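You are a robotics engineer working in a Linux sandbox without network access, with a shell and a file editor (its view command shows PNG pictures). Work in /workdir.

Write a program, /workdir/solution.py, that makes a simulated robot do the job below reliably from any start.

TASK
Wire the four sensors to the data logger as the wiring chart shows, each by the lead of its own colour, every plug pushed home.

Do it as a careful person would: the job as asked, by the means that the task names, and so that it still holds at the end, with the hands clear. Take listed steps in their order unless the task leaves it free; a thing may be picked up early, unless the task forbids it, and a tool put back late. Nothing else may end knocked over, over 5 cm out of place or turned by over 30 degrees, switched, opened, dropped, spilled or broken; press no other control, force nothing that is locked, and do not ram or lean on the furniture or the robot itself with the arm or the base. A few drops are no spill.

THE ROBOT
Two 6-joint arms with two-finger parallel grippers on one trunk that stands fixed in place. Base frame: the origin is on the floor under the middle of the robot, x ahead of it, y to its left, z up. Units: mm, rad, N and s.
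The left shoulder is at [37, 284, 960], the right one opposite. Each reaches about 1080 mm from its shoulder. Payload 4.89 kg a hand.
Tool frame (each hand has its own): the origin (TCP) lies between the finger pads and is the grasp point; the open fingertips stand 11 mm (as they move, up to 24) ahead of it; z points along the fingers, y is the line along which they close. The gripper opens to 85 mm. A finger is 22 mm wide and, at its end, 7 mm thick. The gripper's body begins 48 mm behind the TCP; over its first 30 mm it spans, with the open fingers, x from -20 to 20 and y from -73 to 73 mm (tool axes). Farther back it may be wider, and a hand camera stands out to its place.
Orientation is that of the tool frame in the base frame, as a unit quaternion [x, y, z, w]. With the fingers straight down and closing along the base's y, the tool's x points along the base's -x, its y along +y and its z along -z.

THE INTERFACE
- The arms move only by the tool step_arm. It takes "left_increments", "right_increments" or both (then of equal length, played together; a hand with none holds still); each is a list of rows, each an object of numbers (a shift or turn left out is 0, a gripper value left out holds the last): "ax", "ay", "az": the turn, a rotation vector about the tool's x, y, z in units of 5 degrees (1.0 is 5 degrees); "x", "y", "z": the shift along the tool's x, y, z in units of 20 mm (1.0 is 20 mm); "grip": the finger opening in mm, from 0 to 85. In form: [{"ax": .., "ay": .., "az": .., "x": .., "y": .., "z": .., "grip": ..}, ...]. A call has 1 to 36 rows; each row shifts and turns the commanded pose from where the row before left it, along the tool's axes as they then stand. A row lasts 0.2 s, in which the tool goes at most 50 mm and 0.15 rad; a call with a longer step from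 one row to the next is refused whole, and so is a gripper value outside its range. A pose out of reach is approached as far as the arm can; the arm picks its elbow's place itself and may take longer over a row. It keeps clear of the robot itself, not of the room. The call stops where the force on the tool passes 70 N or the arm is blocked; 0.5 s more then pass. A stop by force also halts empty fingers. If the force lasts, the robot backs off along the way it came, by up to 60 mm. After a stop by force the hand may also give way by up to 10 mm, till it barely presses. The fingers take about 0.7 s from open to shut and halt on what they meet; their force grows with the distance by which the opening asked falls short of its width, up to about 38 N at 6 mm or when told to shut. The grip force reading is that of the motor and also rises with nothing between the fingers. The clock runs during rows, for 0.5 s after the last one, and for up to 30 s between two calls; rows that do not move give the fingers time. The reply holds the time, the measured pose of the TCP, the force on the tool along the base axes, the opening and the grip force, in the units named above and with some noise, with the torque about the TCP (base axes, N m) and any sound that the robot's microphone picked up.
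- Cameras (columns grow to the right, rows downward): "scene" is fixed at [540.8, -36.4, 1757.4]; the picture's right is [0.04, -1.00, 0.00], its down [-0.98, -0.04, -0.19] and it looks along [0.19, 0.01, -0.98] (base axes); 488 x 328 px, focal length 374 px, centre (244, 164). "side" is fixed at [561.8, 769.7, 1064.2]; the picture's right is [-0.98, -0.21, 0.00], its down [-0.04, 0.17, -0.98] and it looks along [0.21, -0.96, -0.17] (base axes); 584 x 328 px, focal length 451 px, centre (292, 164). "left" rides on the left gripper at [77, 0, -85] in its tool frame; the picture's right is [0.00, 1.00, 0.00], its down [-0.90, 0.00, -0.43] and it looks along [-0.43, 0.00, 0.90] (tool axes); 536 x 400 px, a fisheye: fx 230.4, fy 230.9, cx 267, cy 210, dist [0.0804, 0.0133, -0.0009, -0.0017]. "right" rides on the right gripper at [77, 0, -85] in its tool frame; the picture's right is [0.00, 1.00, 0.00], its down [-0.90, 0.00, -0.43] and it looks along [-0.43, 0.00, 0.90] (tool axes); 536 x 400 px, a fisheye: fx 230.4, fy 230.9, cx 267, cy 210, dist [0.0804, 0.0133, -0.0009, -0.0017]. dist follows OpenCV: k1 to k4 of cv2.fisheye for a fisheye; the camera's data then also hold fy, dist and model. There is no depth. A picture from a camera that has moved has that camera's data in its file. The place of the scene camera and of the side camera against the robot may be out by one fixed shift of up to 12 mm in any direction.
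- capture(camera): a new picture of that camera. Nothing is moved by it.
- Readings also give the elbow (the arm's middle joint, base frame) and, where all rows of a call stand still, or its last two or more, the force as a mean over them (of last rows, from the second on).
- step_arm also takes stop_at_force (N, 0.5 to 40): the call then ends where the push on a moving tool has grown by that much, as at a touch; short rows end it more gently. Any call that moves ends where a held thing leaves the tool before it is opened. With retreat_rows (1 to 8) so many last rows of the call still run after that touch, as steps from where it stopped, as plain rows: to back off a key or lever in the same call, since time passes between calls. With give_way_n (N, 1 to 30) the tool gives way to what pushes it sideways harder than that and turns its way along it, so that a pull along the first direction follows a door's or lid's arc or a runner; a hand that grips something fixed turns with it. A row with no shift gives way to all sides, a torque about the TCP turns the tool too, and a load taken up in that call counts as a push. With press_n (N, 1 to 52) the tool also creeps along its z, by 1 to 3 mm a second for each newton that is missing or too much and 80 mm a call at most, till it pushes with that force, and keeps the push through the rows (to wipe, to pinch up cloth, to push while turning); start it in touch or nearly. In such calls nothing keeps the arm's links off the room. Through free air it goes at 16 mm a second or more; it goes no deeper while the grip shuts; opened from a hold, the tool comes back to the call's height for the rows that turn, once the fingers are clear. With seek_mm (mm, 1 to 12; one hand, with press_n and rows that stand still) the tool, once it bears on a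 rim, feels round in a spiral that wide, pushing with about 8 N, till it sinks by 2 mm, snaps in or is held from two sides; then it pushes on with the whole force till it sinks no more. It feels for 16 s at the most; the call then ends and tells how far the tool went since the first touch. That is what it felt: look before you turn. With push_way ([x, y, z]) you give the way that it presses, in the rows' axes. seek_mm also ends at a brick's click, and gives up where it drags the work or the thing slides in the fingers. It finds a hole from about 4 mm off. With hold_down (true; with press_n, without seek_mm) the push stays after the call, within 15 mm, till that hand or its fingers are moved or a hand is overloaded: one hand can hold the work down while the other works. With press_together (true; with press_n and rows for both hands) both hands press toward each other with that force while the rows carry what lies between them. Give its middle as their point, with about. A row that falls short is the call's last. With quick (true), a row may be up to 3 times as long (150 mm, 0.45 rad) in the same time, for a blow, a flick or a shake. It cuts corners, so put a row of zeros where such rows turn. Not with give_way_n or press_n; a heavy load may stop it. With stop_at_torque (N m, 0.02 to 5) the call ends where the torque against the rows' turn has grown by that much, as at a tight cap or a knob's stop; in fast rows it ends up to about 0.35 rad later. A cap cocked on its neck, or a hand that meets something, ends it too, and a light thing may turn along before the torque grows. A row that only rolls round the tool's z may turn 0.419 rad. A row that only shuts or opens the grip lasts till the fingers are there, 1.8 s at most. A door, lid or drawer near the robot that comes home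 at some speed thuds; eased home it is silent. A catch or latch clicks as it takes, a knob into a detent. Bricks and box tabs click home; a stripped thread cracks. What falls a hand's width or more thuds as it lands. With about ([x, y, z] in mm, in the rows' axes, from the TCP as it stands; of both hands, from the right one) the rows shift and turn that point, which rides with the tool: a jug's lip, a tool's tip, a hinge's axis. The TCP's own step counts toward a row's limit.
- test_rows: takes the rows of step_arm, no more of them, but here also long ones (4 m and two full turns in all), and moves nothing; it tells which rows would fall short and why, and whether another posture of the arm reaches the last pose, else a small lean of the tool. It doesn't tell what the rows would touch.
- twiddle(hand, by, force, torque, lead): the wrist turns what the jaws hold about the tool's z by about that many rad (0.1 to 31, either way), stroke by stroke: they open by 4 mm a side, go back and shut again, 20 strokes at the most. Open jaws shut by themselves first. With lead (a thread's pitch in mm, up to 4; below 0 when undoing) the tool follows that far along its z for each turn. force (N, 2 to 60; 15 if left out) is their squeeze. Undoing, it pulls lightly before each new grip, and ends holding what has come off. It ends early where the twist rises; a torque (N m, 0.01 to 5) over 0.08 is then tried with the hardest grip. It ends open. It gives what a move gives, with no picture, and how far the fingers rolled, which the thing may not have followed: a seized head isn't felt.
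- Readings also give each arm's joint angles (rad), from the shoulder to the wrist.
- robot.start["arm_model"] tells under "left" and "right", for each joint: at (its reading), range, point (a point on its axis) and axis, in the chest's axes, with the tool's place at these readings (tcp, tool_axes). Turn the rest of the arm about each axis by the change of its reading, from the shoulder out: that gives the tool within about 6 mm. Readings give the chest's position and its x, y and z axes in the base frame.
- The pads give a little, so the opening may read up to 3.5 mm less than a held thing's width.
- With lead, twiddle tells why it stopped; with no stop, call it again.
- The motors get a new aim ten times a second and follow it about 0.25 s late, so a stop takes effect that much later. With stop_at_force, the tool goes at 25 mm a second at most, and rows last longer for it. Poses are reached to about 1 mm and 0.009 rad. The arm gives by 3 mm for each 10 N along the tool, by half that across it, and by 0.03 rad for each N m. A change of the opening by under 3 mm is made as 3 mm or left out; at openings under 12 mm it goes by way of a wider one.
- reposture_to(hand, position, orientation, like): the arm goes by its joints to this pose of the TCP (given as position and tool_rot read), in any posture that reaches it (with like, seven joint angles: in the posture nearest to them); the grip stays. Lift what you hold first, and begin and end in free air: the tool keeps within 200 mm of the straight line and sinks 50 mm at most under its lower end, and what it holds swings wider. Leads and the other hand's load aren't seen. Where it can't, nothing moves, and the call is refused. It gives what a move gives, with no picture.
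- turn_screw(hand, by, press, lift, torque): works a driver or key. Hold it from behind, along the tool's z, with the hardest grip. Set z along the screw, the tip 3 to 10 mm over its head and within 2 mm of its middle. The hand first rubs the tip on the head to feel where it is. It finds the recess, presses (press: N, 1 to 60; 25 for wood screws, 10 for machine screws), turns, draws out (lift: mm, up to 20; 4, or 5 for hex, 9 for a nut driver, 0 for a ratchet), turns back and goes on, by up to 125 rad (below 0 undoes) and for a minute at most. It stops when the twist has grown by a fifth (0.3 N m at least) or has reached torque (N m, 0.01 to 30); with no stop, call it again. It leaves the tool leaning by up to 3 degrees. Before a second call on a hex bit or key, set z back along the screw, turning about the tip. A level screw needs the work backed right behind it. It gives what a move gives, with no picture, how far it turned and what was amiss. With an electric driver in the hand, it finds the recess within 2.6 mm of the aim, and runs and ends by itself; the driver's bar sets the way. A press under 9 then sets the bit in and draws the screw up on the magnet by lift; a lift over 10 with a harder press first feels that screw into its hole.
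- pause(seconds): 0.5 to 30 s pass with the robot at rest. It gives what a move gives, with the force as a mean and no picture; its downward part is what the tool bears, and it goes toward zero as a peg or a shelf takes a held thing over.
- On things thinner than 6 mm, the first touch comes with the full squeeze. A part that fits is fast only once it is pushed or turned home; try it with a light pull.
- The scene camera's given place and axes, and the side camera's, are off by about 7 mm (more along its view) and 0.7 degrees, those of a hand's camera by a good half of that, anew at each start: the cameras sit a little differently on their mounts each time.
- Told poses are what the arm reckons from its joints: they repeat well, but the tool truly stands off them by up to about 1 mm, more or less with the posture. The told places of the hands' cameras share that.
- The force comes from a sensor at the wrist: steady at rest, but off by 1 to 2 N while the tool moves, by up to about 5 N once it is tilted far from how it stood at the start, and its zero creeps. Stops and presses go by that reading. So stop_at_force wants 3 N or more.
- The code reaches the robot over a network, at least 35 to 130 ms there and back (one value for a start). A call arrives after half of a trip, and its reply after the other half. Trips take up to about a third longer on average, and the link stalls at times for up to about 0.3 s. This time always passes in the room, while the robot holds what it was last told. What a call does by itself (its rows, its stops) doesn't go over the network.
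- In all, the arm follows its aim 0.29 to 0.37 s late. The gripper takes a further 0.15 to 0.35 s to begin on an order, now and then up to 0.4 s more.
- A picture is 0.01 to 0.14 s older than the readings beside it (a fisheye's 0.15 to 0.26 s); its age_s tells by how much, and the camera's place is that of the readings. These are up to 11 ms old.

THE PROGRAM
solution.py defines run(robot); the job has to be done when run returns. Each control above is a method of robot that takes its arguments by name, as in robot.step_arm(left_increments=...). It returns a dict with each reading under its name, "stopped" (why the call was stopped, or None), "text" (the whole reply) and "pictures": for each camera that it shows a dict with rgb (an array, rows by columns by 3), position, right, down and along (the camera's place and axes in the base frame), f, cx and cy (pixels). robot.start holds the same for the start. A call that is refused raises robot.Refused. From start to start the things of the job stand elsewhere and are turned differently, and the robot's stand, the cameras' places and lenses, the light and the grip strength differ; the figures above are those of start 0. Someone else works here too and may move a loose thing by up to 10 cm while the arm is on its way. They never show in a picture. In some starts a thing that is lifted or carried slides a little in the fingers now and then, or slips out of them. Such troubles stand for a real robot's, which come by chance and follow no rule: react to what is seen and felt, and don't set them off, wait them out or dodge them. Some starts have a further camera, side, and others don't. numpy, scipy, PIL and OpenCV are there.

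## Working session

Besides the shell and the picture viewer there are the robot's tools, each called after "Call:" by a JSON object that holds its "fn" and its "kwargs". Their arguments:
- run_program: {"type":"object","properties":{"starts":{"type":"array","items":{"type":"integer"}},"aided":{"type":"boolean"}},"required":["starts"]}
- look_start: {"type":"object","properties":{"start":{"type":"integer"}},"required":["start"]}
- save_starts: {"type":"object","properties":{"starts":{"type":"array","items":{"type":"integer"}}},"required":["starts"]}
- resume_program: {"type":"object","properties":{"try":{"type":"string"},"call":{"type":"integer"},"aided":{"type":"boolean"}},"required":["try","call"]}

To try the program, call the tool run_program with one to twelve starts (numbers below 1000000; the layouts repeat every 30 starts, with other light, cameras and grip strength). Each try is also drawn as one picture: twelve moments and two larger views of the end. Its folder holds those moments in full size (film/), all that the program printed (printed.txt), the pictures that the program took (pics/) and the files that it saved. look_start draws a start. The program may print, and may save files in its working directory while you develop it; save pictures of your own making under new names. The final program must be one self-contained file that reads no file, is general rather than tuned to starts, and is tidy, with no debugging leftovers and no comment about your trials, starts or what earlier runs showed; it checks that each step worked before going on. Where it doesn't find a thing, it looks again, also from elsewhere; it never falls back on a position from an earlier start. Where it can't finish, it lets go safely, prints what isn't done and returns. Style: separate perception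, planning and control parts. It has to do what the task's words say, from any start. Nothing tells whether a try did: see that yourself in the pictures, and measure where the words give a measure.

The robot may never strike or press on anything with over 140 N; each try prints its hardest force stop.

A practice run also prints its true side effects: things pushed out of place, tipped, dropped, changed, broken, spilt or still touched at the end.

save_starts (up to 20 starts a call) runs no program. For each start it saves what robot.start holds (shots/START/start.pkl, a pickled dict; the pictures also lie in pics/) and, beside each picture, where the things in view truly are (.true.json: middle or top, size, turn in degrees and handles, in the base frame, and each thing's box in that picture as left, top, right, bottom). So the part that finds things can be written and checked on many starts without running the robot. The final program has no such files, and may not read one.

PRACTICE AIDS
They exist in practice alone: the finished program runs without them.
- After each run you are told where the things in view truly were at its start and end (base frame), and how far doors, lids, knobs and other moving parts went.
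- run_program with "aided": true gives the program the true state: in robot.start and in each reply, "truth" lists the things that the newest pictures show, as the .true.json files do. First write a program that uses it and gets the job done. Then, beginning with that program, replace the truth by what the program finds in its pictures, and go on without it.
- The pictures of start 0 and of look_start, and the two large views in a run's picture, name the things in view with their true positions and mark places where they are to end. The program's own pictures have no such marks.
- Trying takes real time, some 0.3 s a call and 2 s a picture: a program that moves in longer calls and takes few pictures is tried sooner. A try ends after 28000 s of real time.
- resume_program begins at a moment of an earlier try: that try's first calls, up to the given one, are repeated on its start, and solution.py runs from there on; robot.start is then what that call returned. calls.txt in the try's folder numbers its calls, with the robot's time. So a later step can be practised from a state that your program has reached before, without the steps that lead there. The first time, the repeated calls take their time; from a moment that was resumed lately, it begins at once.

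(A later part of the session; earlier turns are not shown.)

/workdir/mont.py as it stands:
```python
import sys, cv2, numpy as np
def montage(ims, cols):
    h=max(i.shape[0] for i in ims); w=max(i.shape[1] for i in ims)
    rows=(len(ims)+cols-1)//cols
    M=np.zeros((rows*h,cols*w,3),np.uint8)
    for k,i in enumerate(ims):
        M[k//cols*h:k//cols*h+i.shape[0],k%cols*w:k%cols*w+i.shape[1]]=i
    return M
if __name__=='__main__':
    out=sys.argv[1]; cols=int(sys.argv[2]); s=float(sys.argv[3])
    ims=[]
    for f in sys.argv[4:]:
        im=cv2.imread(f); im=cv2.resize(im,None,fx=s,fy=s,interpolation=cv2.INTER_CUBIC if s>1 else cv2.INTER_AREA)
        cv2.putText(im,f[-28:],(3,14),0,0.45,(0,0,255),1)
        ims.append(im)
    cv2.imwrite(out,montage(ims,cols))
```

View /workdir/v/a.png

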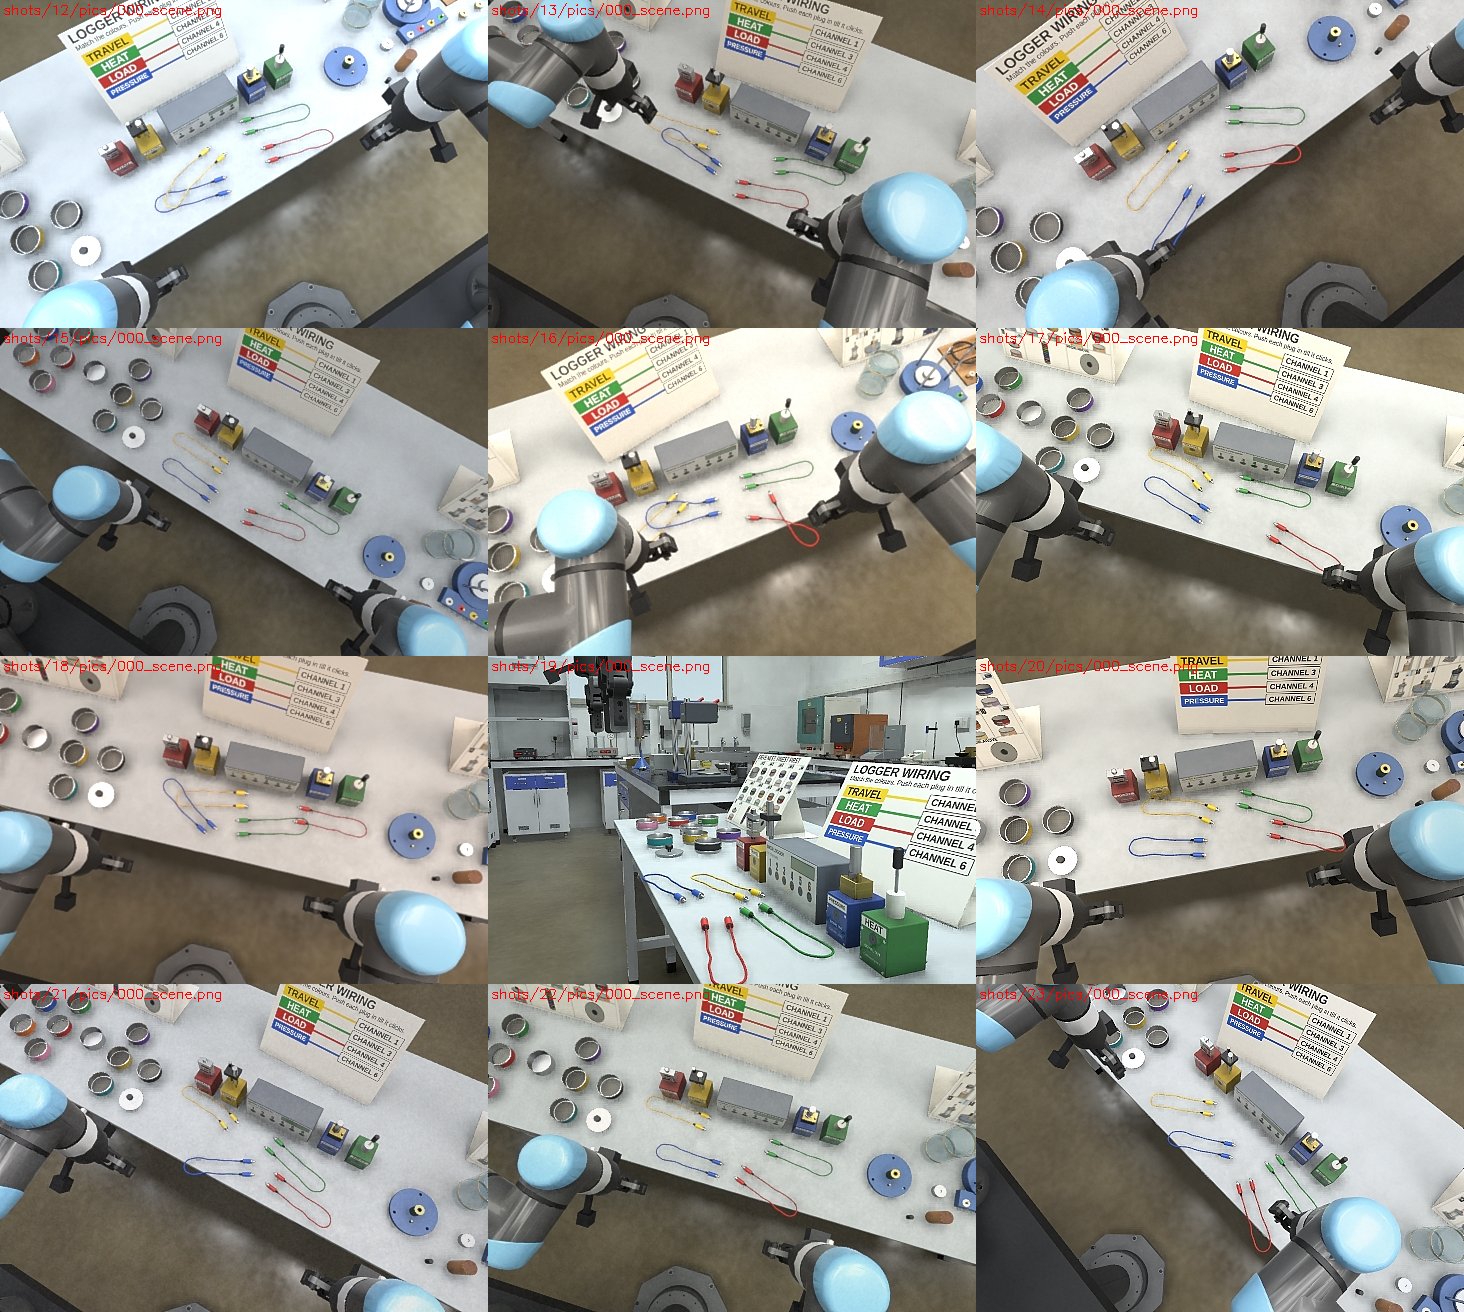

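View /workdir/v/b.png

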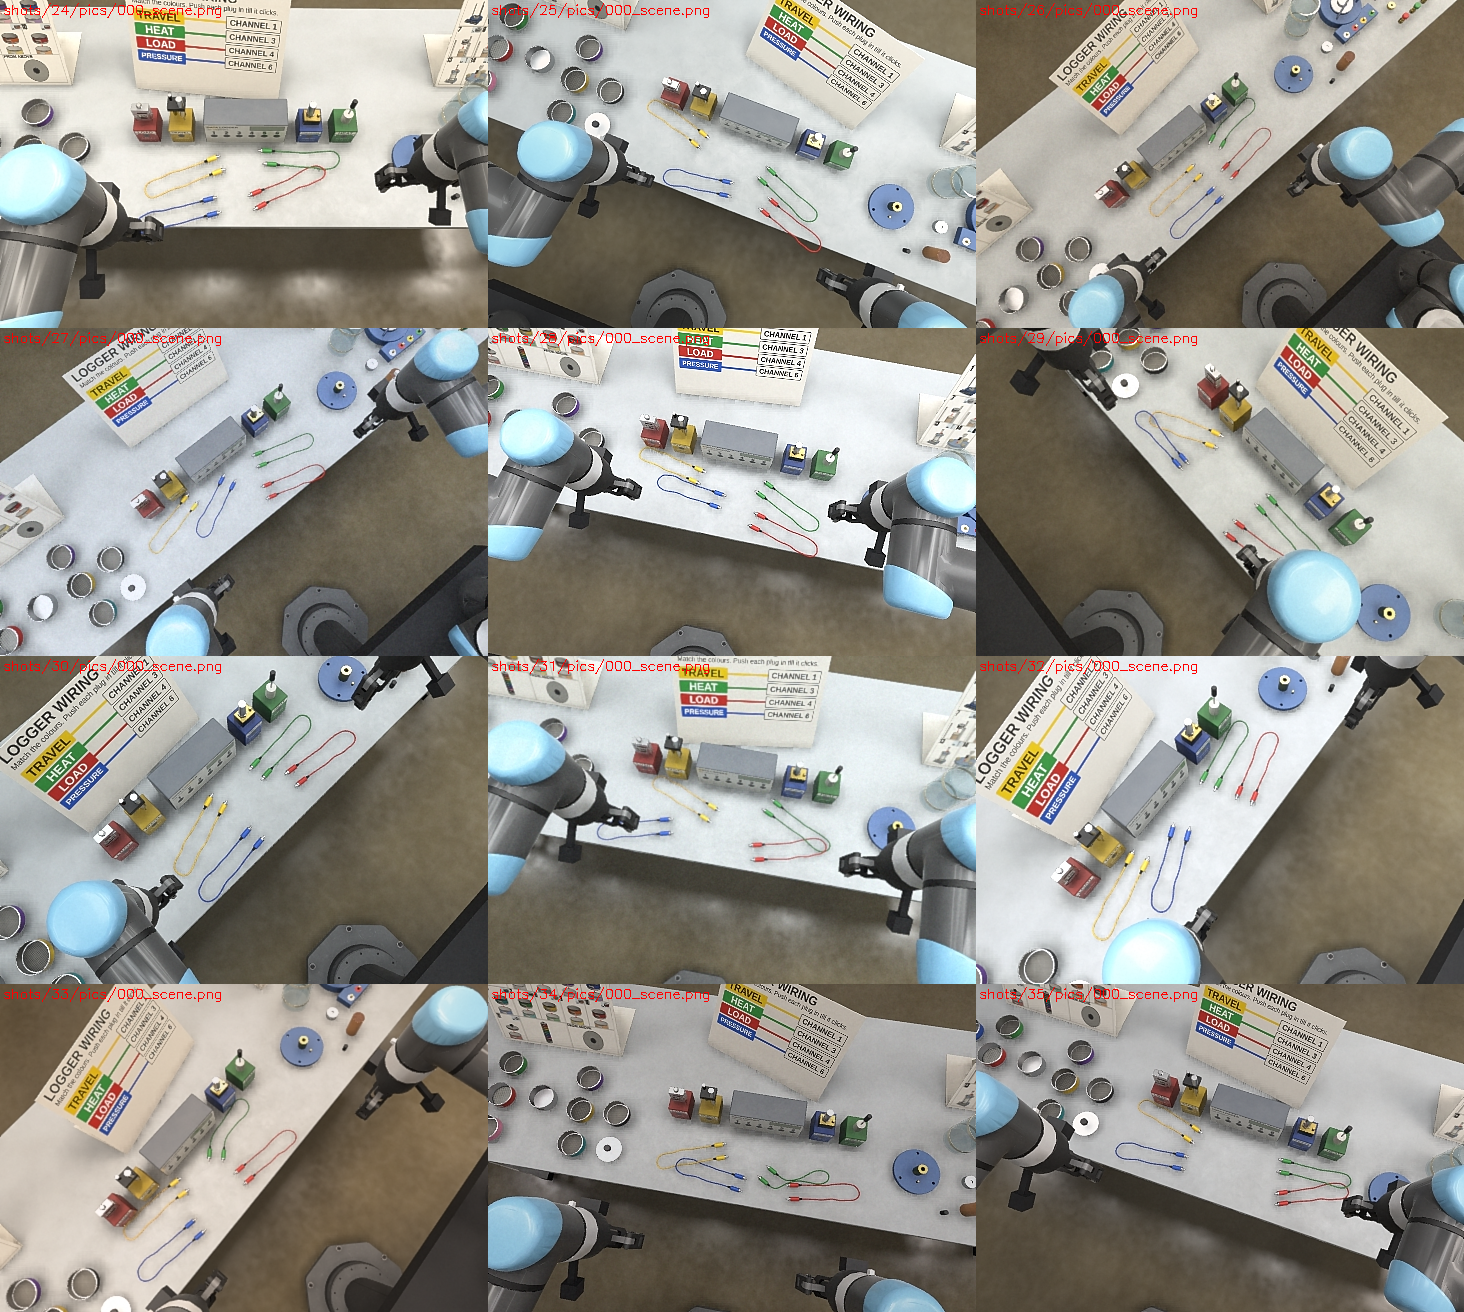

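```bash
cd /workdir; python3 mont.py v/a.png 1 3 shots/19/pics/000_scene.png;  python3 mont.py v/b.png 3 0.9 shots/{0,1,2,3,4,5,6,7,8,9,10,11}/pics/000_side.png; cat shots/16/pics/000_scene.true.json
```

```text
{"time_s": 0.0, "things": [{"name": "red lead", "centre": [598.0, -199.0, 736.0], "corners": [[549.0, -256.0, 717.0], [676.0, -179.0, 747.0], [655.0, -124.0, 746.0], [535.0, -227.0, 713.0]], "top_z": 750.0, "box": [274, 177, 331, 219]}, {"name": "red plug", "centre": [664.0, -104.0, 746.0], "size": [14.0, 14.0, 50.0], "yaw": 155.0, "tilt": 90, "foot_top_z": [737.0, 755.0], "box": [257, 187, 274, 193]}, {"name": "red plug", "centre": [698.0, -178.0, 747.0], "size": [14.0, 14.0, 50.0], "yaw": 91.0, "tilt": 90, "foot_top_z": [740.0, 754.0], "box": [280, 162, 289, 178]}, {"name": "yellow lead", "centre": [737.0, 184.0, 743.0], "corners": [[760.0, 91.0, 747.0], [798.0, 110.0, 747.0], [716.0, 259.0, 742.0], [684.0, 243.0, 742.0]], "top_z": 747.0, "box": [150, 176, 189, 213]}, {"name": "yellow plug", "centre": [770.0, 71.0, 747.0], "size": [14.0, 14.0, 50.0], "yaw": 29.0, "tilt": 90, "foot_top_z": [740.0, 754.0], "box": [188, 173, 201, 186]}, {"name": "yellow plug", "centre": [808.0, 90.0, 747.0], "size": [14.0, 14.0, 50.0], "yaw": -171.0, "tilt": 90, "foot_top_z": [740.0, 754.0], "box": [178, 164, 190, 177]}, {"name": "blue lead", "centre": [763.0, 103.0, 748.0], "corners": [[763.0, 11.0, 747.0], [799.0, 164.0, 752.0], [751.0, 173.0, 745.0], [722.0, 18.0, 747.0]], "top_z": 756.0, "box": [157, 173, 218, 201]}, {"name": "blue plug", "centre": [718.0, -5.0, 747.0], "size": [14.0, 14.0, 50.0], "yaw": -9.0, "tilt": 90, "foot_top_z": [740.0, 754.0], "box": [217, 183, 234, 189]}, {"name": "blue plug", "centre": [759.0, -11.0, 747.0], "size": [14.0, 14.0, 50.0], "yaw": 170.0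, "tilt": 90, "foot_top_z": [740.0, 754.0], "box": [214, 169, 231, 176]}, {"name": "green lead", "centre": [756.0, -251.0, 743.0], "corners": [[765.0, -328.0, 742.0], [787.0, -161.0, 747.0], [751.0, -157.0, 747.0], [732.0, -324.0, 742.0]], "top_z": 747.0, "box": [267, 133, 326, 157]}, {"name": "green plug", "centre": [755.0, -134.0, 747.0], "size": [14.0, 14.0, 50.0], "yaw": 171.0, "tilt": 90, "foot_top_z": [740.0, 754.0], "box": [254, 155, 271, 162]}, {"name": "green plug", "centre": [791.0, -138.0, 747.0], "size": [14.0, 14.0, 50.0], "yaw": 170.0, "tilt": 90, "foot_top_z": [740.0, 754.0], "box": [251, 145, 267, 151]}, {"name": "sieve lid", "centre": [710.0, 445.0, 754.0], "size": [81.0, 80.0, 29.0], "yaw": -90.0, "tilt": 0, "foot_top_z": [740.0, 769.0], "box": [54, 237, 66, 264]}]}
```

View /workdir/v/a.png

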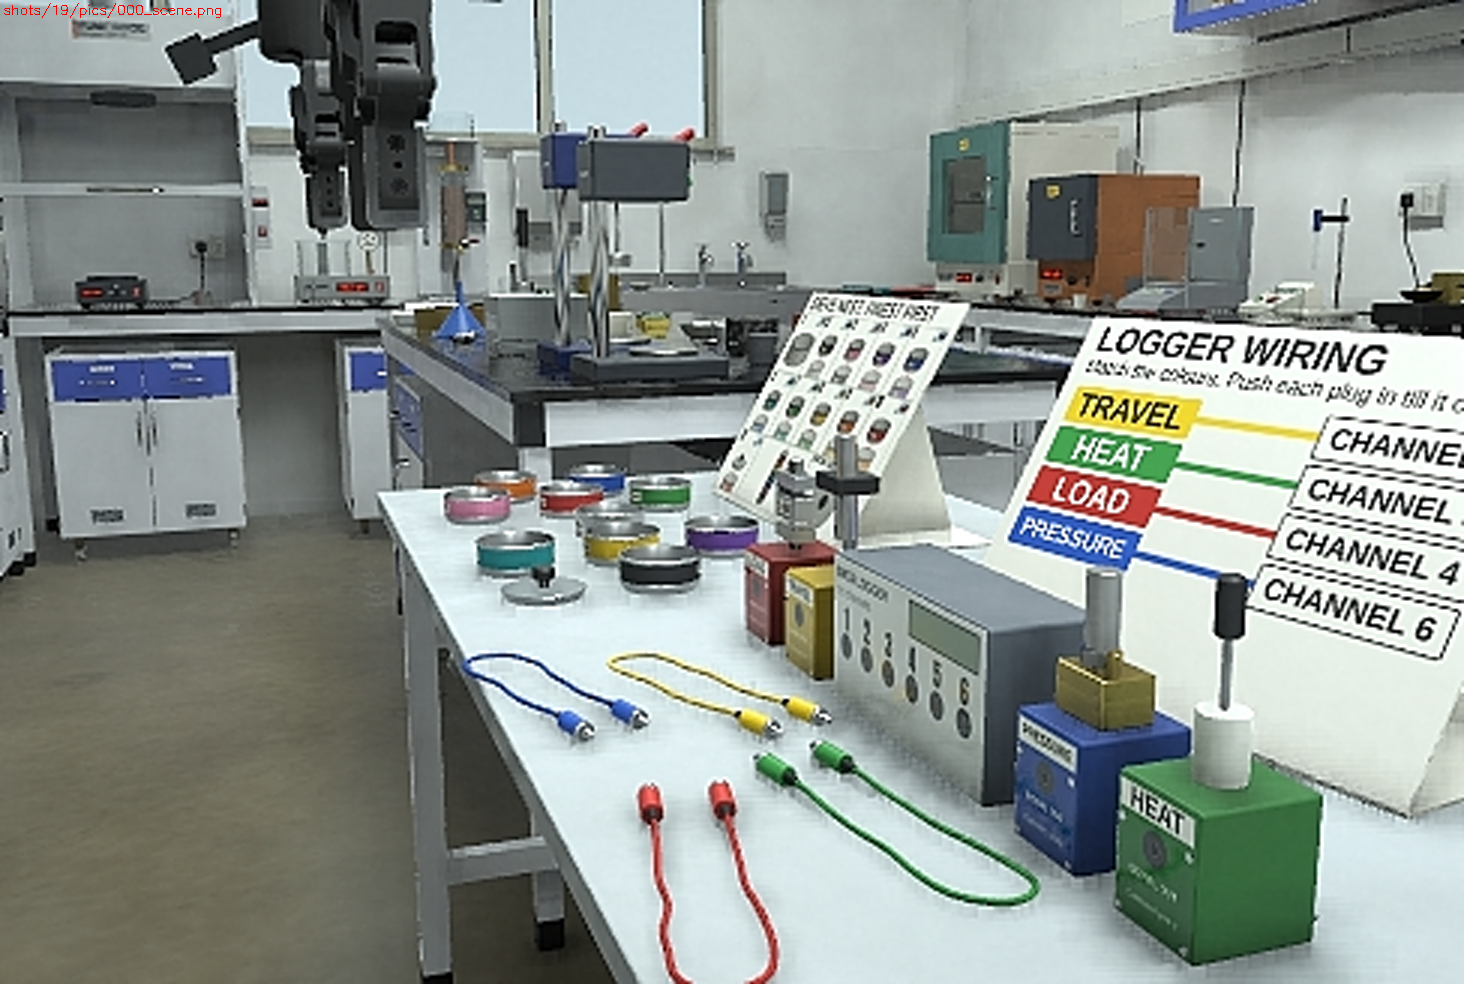

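View /workdir/v/b.png

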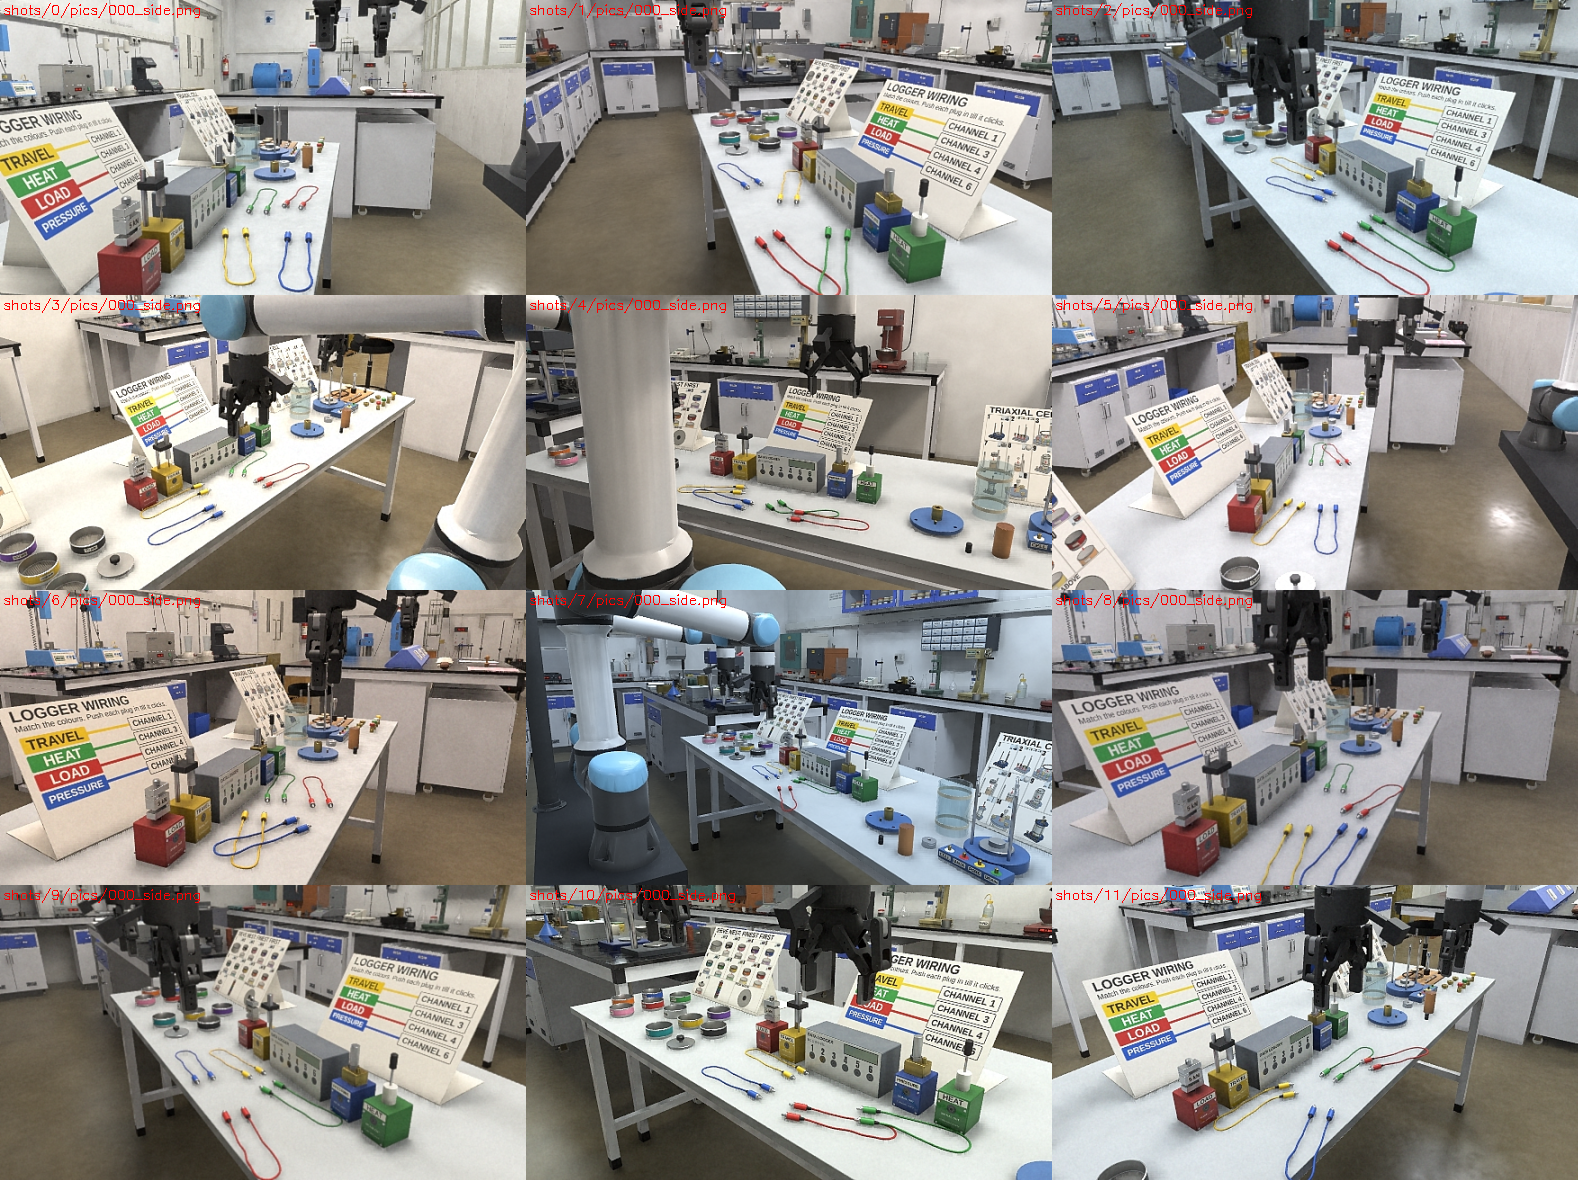

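```bash
cd /workdir; mkdir -p dev; cat > dev/base.py <<'EOF'
import numpy as np, cv2, pickle, os, sys, json, time
from scipy.spatial.transform import Rotation as Rot
np.set_printoptions(precision=2,suppress=True,linewidth=200)
def toolR(yaw,pitch):
    """yaw: heading of tool -x; pitch: fingers lean forward (deg)"""
    R0=np.diag([-1.,1,-1])
    return Rot.from_euler('z',yaw,degrees=True).as_matrix()@Rot.from_euler('y',-pitch,degrees=True).as_matrix()@R0
class H:
    def __init__(s,robot):
        s.r=robot; s.last=dict(robot.start); s.log=[]
    def upd(s,rep):
        s.last.update(rep); return rep
    def pose(s,h):
        return np.array(s.last[h+'_position'],float),Rot.from_quat(s.last[h+'_tool_rot']).as_matrix()
    def rows(s,h,p,R,grip=None,v=40,w=0.13,start=None):
        p0,R0=start or s.pose(h)
        rv=Rot.from_matrix(R0.T@R).as_rotvec()
        n=int(max(1,np.ceil(np.linalg.norm(p-p0)/v),np.ceil(np.linalg.norm(rv)/w)))
        rows=[];Rk=R0
        for k in range(n):
            d=Rk.T@(p-p0)/n/20; a=np.degrees(rv/n)/5
            row=dict(x=d[0],y=d[1],z=d[2],ax=a[0],ay=a[1],az=a[2])
            row={k:float(v) for k,v in row.items()}
            if grip is not None: row['grip']=float(grip)
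            rows.append(row); Rk=Rk@Rot.from_rotvec(rv/n).as_matrix()
        return rows
    def move(s,h,p,R,grip=None,v=40,w=0.13,still=0,**kw):
        p=np.array(p,float)
        rows=s.rows(h,p,R,grip,v,w)+[{}]*still
        for i in range(0,len(rows),36):
            rep=s.upd(s.r.step_arm(**{h+'_increments':rows[i:i+36]},**kw))
            if rep['stopped']: break
        q,Q=s.pose(h)
        print(f"t={rep['t']} move",h,p,'err',q-p,np.degrees(Rot.from_matrix(Q@R.T).as_rotvec()),'F',rep.get(h+'_ft_force'),'open',rep.get(h+'_opening'),rep['stopped'],list(rep.get('pictures',{})))
        return rep
    def cap(s,c,name=None):
        rep=s.r.capture(camera=c); s.upd(rep)
        pic=rep['pictures'][c]
        if name:
            pickle.dump(dict(pic=pic,state={k:v for k,v in s.last.items() if k not in('pictures','arm_model')}),open(name+'.pkl','wb'))
        return pic
EOF
cat > dev/e1.py <<'EOF'
def run(robot):
    print(os.getcwd(), os.path.exists('/workdir/dev'), [a for a in dir(robot) if not a.startswith('_')])
    h=H(robot)
    rep=h.move('left',[600,400,1100],toolR(0,0)); print(rep['text'])
    rep=h.move('right',[700,-100,1000],toolR(0,0))
    h.cap('right','a0'); print(h.last['text'])
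    h.move('right',[760,-40,900],toolR(0,20)); h.cap('right','a1')
    h.move('right',[790,-40,820],toolR(0,30)); h.cap('right','a2')
    h.move('right',[810,-40,800],toolR(0,45),grip=14); h.cap('right','a3'); h.cap('side','s3')
    h.move('right',[810,-240,800],toolR(0,45)); h.cap('right','a4')
    h.move('right',[760,-140,900],toolR(0,45),grip=85); h.cap('right','a5')
    h.move('right',[800,-100,950],toolR(0,80),grip=85); h.cap('right','a6')
    h.move('right',[700,-200,900],toolR(0,0),grip=40); h.cap('right','a7')
    h.move('right',[696,-230,790],toolR(90,15),grip=40); h.cap('right','a8')
    h.move('right',[600,-350,1050],toolR(0,0),grip=85)
    h.move('left',[780,140,860],toolR(0,30)); h.cap('left','b0')
    h.move('left',[810,140,800],toolR(0,45)); h.cap('left','b1')
    h.move('left',[810,30,800],toolR(0,45)); h.cap('left','b2')
    h.move('left',[600,300,1050],toolR(0,0))
EOF
cat dev/base.py dev/e1.py > solution.py
```

```text
(no output)
```

Call:
{"fn": "run_program", "kwargs": {"starts": [0], "aided": true}}

```text
start 0: the program ran to its end; ended at 34 s after 28 calls; force stops 0; side effects: none; picture: runs/003_start0/film.png
truly, at the start (base frame, mm): red lead middle [681.0, -321.0, 743.0]; red plug middle [675.0, -203.0, 747.0], turned -1.0 degrees; red plug middle [717.0, -208.0, 747.0], turned 172.0 degrees; yellow lead middle [752.0, 112.0, 743.0]; yellow plug middle [769.0, -5.0, 747.0], turned 19.0 degrees; yellow plug middle [808.0, 8.0, 747.0], turned -170.0 degrees; blue lead middle [648.0, 111.0, 743.0]; blue plug middle [639.0, -6.0, 747.0], turned 7.0 degrees; blue plug middle [680.0, -2.0, 747.0], turned -176.0 degrees; green lead middle [783.0, -268.0, 743.0]; green plug middle [754.0, -154.0, 747.0], turned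 19.0 degrees; green plug middle [796.0, -151.0, 747.0], turned -177.0 degrees
truly, at the end (base frame, mm): red lead middle [681.0, -321.0, 743.0]; red plug middle [675.0, -203.0, 747.0], turned -1.0 degrees; red plug middle [717.0, -208.0, 747.0], turned 172.0 degrees; yellow lead middle [752.0, 112.0, 743.0]; yellow plug middle [769.0, -5.0, 747.0], turned 19.0 degrees; yellow plug middle [808.0, 8.0, 747.0], turned -170.0 degrees; blue lead middle [648.0, 111.0, 743.0]; blue plug middle [639.0, -6.0, 747.0], turned 7.0 degrees; blue plug middle [680.0, -2.0, 747.0], turned -176.0 degrees; green lead middle [783.0, -268.0, 743.0]; green plug middle [754.0, -154.0, 747.0], turned 19.0 degrees; green plug middle [796.0, -151.0, 747.0], turned -177.0 degrees; sieve lid middle [710.0, 445.0, 754.0], turned -90.0 degrees; cell head middle [800.0, -500.0, 765.0], turned -90.0 degrees; bleed cap middle [690.0, -585.0, 752.0], turned -90.0 degrees; black sieve middle [825.0, 445.0, 756.0], turned -110.0 degrees
d', 'start']
t=2.0 move left [ 600.  400. 1100.] err [-0.2  0.3 -0.2] [-0.11  0.11 -0.11] F [0.3, -0.3, 0.6] open 85.1 None []
t: 2.0
left_position: [599.8, 400.3, 1099.8]
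left_tool_rot: [0.001, 1.0, -0.001, -0.001]
left_ft_force: [0.3, -0.3, 0.6]
left_wrist_torque: [0.05, 0.02, -0.02]
left_opening: 85.1
left_grip_force: 0.0
left_joint angles: [-0.215, 0.079, 0.0, 1.599, 1.676, 1.569, -0.216]
left_elbow: [94.0, 419.9, 1384.1]
right_position: [501.6, -247.4, 1119.2]
right_tool_rot: [0.0, 1.0, 0.001, 0.0]
right_ft_force: [0.1, 0.5, -0.4]
right_wrist_torque: [-0.07, 0.0, -0.01]
right_opening: 85.1
right_grip_force: 0.0
right_joint angles: [0.084, -0.087, 0.0, 1.714, 1.628, 1.569, 0.084]
right_elbow: [23.0, -416.1, 1383.1]
left joints allow a turn about the tool's z of: [2.793, -3.142]
chest position: [-0.1, 0.0, 960.1]
chest axes: [[1.0, 0.0001, 0.0], [-0.0001, 1.0, -0.0001], [0.0, 0.0001, 1.0]]
t=4.1 move right [ 700. -100. 1000.] err [-0.6  0.  -0.2] [0.   0.11 0.  ] F [0.8, 0.2, -0.9] open 85.1 None []
taken
t=5.7 move right [760. -40. 900.] err [0.  0.1 0.5] [ 0.13 -0.15 -0.09] F [0.0, -0.9, -0.8] open 85.1 None []
t=7.1 move right [790. -40. 820.] err [ 0.1 -0.5 -0.6] [0.   0.45 0.  ] F [0.8, -0.2, -1.4] open 85.1 None []
t=9.2 move right [810. -40. 800.] err [-0.1 -0.2  0.3] [-0.04 -0.65  0.11] F [0.7, -0.3, -1.6] open 14.1 None []
t=11.1 move right [ 810. -240.  800.] err [ 0.9 -0.1  0.8] [-0.09  0.23  0.21] F [1.5, 0.0, -1.9] open 14.1 None []
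t=13.3 move right [ 760. -140.  900.] err [ 0.   0.1 -0.2] [-0.02  0.08 -0.26] F [1.0, -0.6, -2.4] open 85.1 None []
t=15.1 move right [ 800. -100.  950.] err [ 0.   0.6 -0.6] [ 0.   -0.02  0.  ] F [0.6, -1.6, -3.4] open 85.1 None []
t=18.1 move right [ 700. -200.  900.] err [-0.2  0.   0.2] [ 0.   -0.34  0.11] F [0.3, 0.2, -1.2] open 40.5 None []
t=21.5 move right [ 696. -230.  790.] err [-0.3 -0.3 -0.1] [0.03 0.24 0.03] F [0.6, 0.0, -0.7] open 40.5 None []
t=25.1 move right [ 600. -350. 1050.] err [0.  0.2 0.3] [-0.11  0.   -0.11] F [0.2, -0.1, -0.4] open 85.1 None []
t=27.9 move left [780. 140. 860.] err [1.  0.3 0.9] [ 0.02 -0.02  0.36] F [0.3, 0.2, -0.5] open 85.1 None []
t=29.3 move left [810. 140. 800.] err [ 0.6 -0.3  0.9] [ 0.09 -0.18 -0.21] F [-0.1, -0.5, -0.5] open 85.1 None []
t=30.7 move left [810.  30. 800.] err [-0.3 -0.6 -0.2] [-0.32 -0.03 -0.13] F [0.2, 0.5, -1.0] open 85.1 None []
t=33.7 move left [ 600.  300. 1050.] err [-0.2 -0.5  1.1] [-0.23 -0.34 -0.11] F [0.0, -0.4, 0.1] open 85.1 None []
```

```bash
cd /workdir; ls -R runs/003_start0 | head -70; head -3 runs/003_start0/printed.txt; cat runs/003_start0/calls.txt | head; cd runs/003_start0/pics; python3 /workdir/mont.py /workdir/v/a.png 3 1 *_right.png *_left.png
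```

```text
runs/003_start0:
a0.pkl
a1.pkl
a2.pkl
a3.pkl
a4.pkl
a5.pkl
a6.pkl
a7.pkl
a8.pkl
b0.pkl
b1.pkl
b2.pkl
calls.txt
film
film.png
pics
printed.txt
s3.pkl
solution.py

runs/003_start0/film:
00_0s.png
01_6s.png
02_6s.png
03_11s.png
04_11s.png
05_18s.png
06_18s.png
07_25s.png
08_25s.png
09_31s.png
10_31s.png
11_34s.png

runs/003_start0/pics:
000_left.json
000_left.png
000_right.json
000_right.png
000_scene.json
000_scene.png
000_side.json
000_side.png
003_right.json
003_right.png
006_right.json
006_right.png
008_right.json
008_right.png
010_right.json
010_right.png
011_side.json
011_side.png
014_right.json
014_right.png
016_right.json
016_right.png
018_right.json
018_right.png
021_right.json
021_right.png
023_right.json
023_right.png
027_left.json
027_left.png
029_left.json
029_left.png
032_left.json
032_left.png
/workdir/runs/003_start0 True ['Refused', 'start']
t=2.0 move left [ 600.  400. 1100.] err [-0.2  0.3 -0.2] [-0.11  0.11 -0.11] F [0.3, -0.3, 0.6] open 85.1 None []
t: 2.0
1 2.0 s step_arm
2 4.1 s step_arm
3 4.2 s capture
4 5.7 s step_arm
5 5.8 s capture
6 7.1 s step_arm
7 7.2 s capture
8 9.2 s step_arm
9 9.3 s capture
10 9.3 s capture
```

View /workdir/v/a.png

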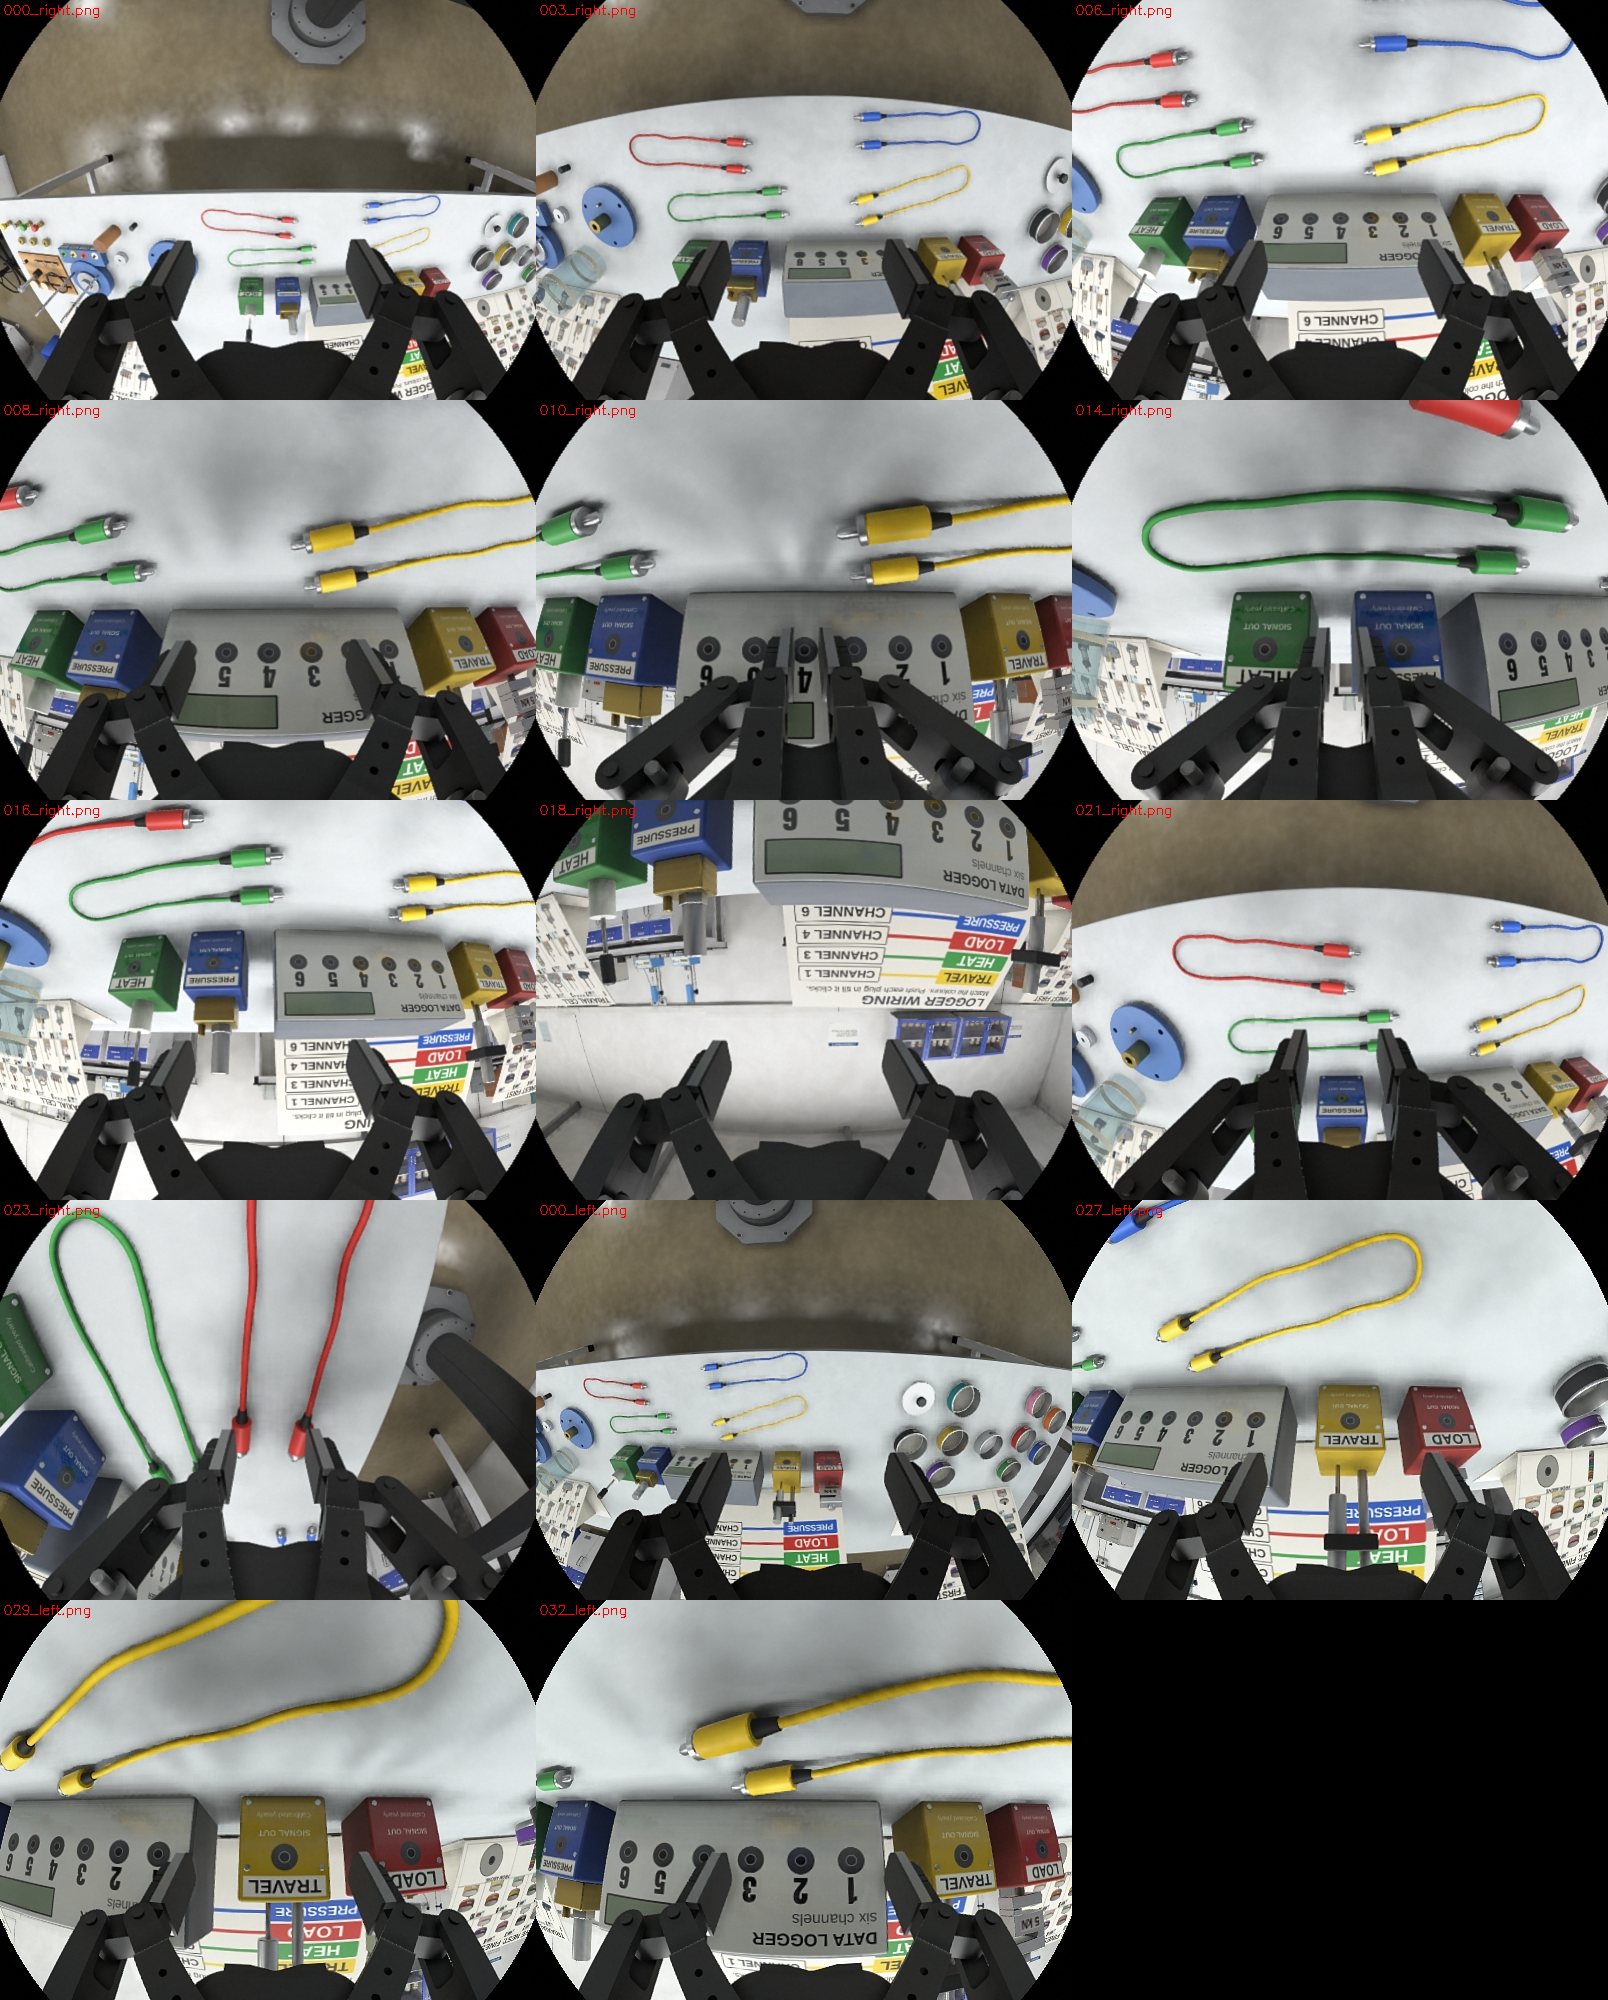

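```bash
cd /workdir; python3 - <<'EOF'
import cv2,numpy as np
from mont import montage
P='runs/003_start0/pics/'
def crop(f,x,y,w,h,s): 
    im=cv2.imread(P+f)[y:y+h,x:x+w]; return cv2.resize(im,None,fx=s,fy=s,interpolation=cv2.INTER_CUBIC)
cv2.imwrite('v/a.png',montage([crop('010_right.png',285,90,150,110,5),crop('032_left.png',195,220,150,110,5),crop('029_left.png',210,190,150,110,5),crop('014_right.png',150,190,150,110,5),crop('032_left.png',125,90,150,110,5),crop('023_right.png',195,170,150,110,5)],2))
EOF
```

```text
(no output)
```

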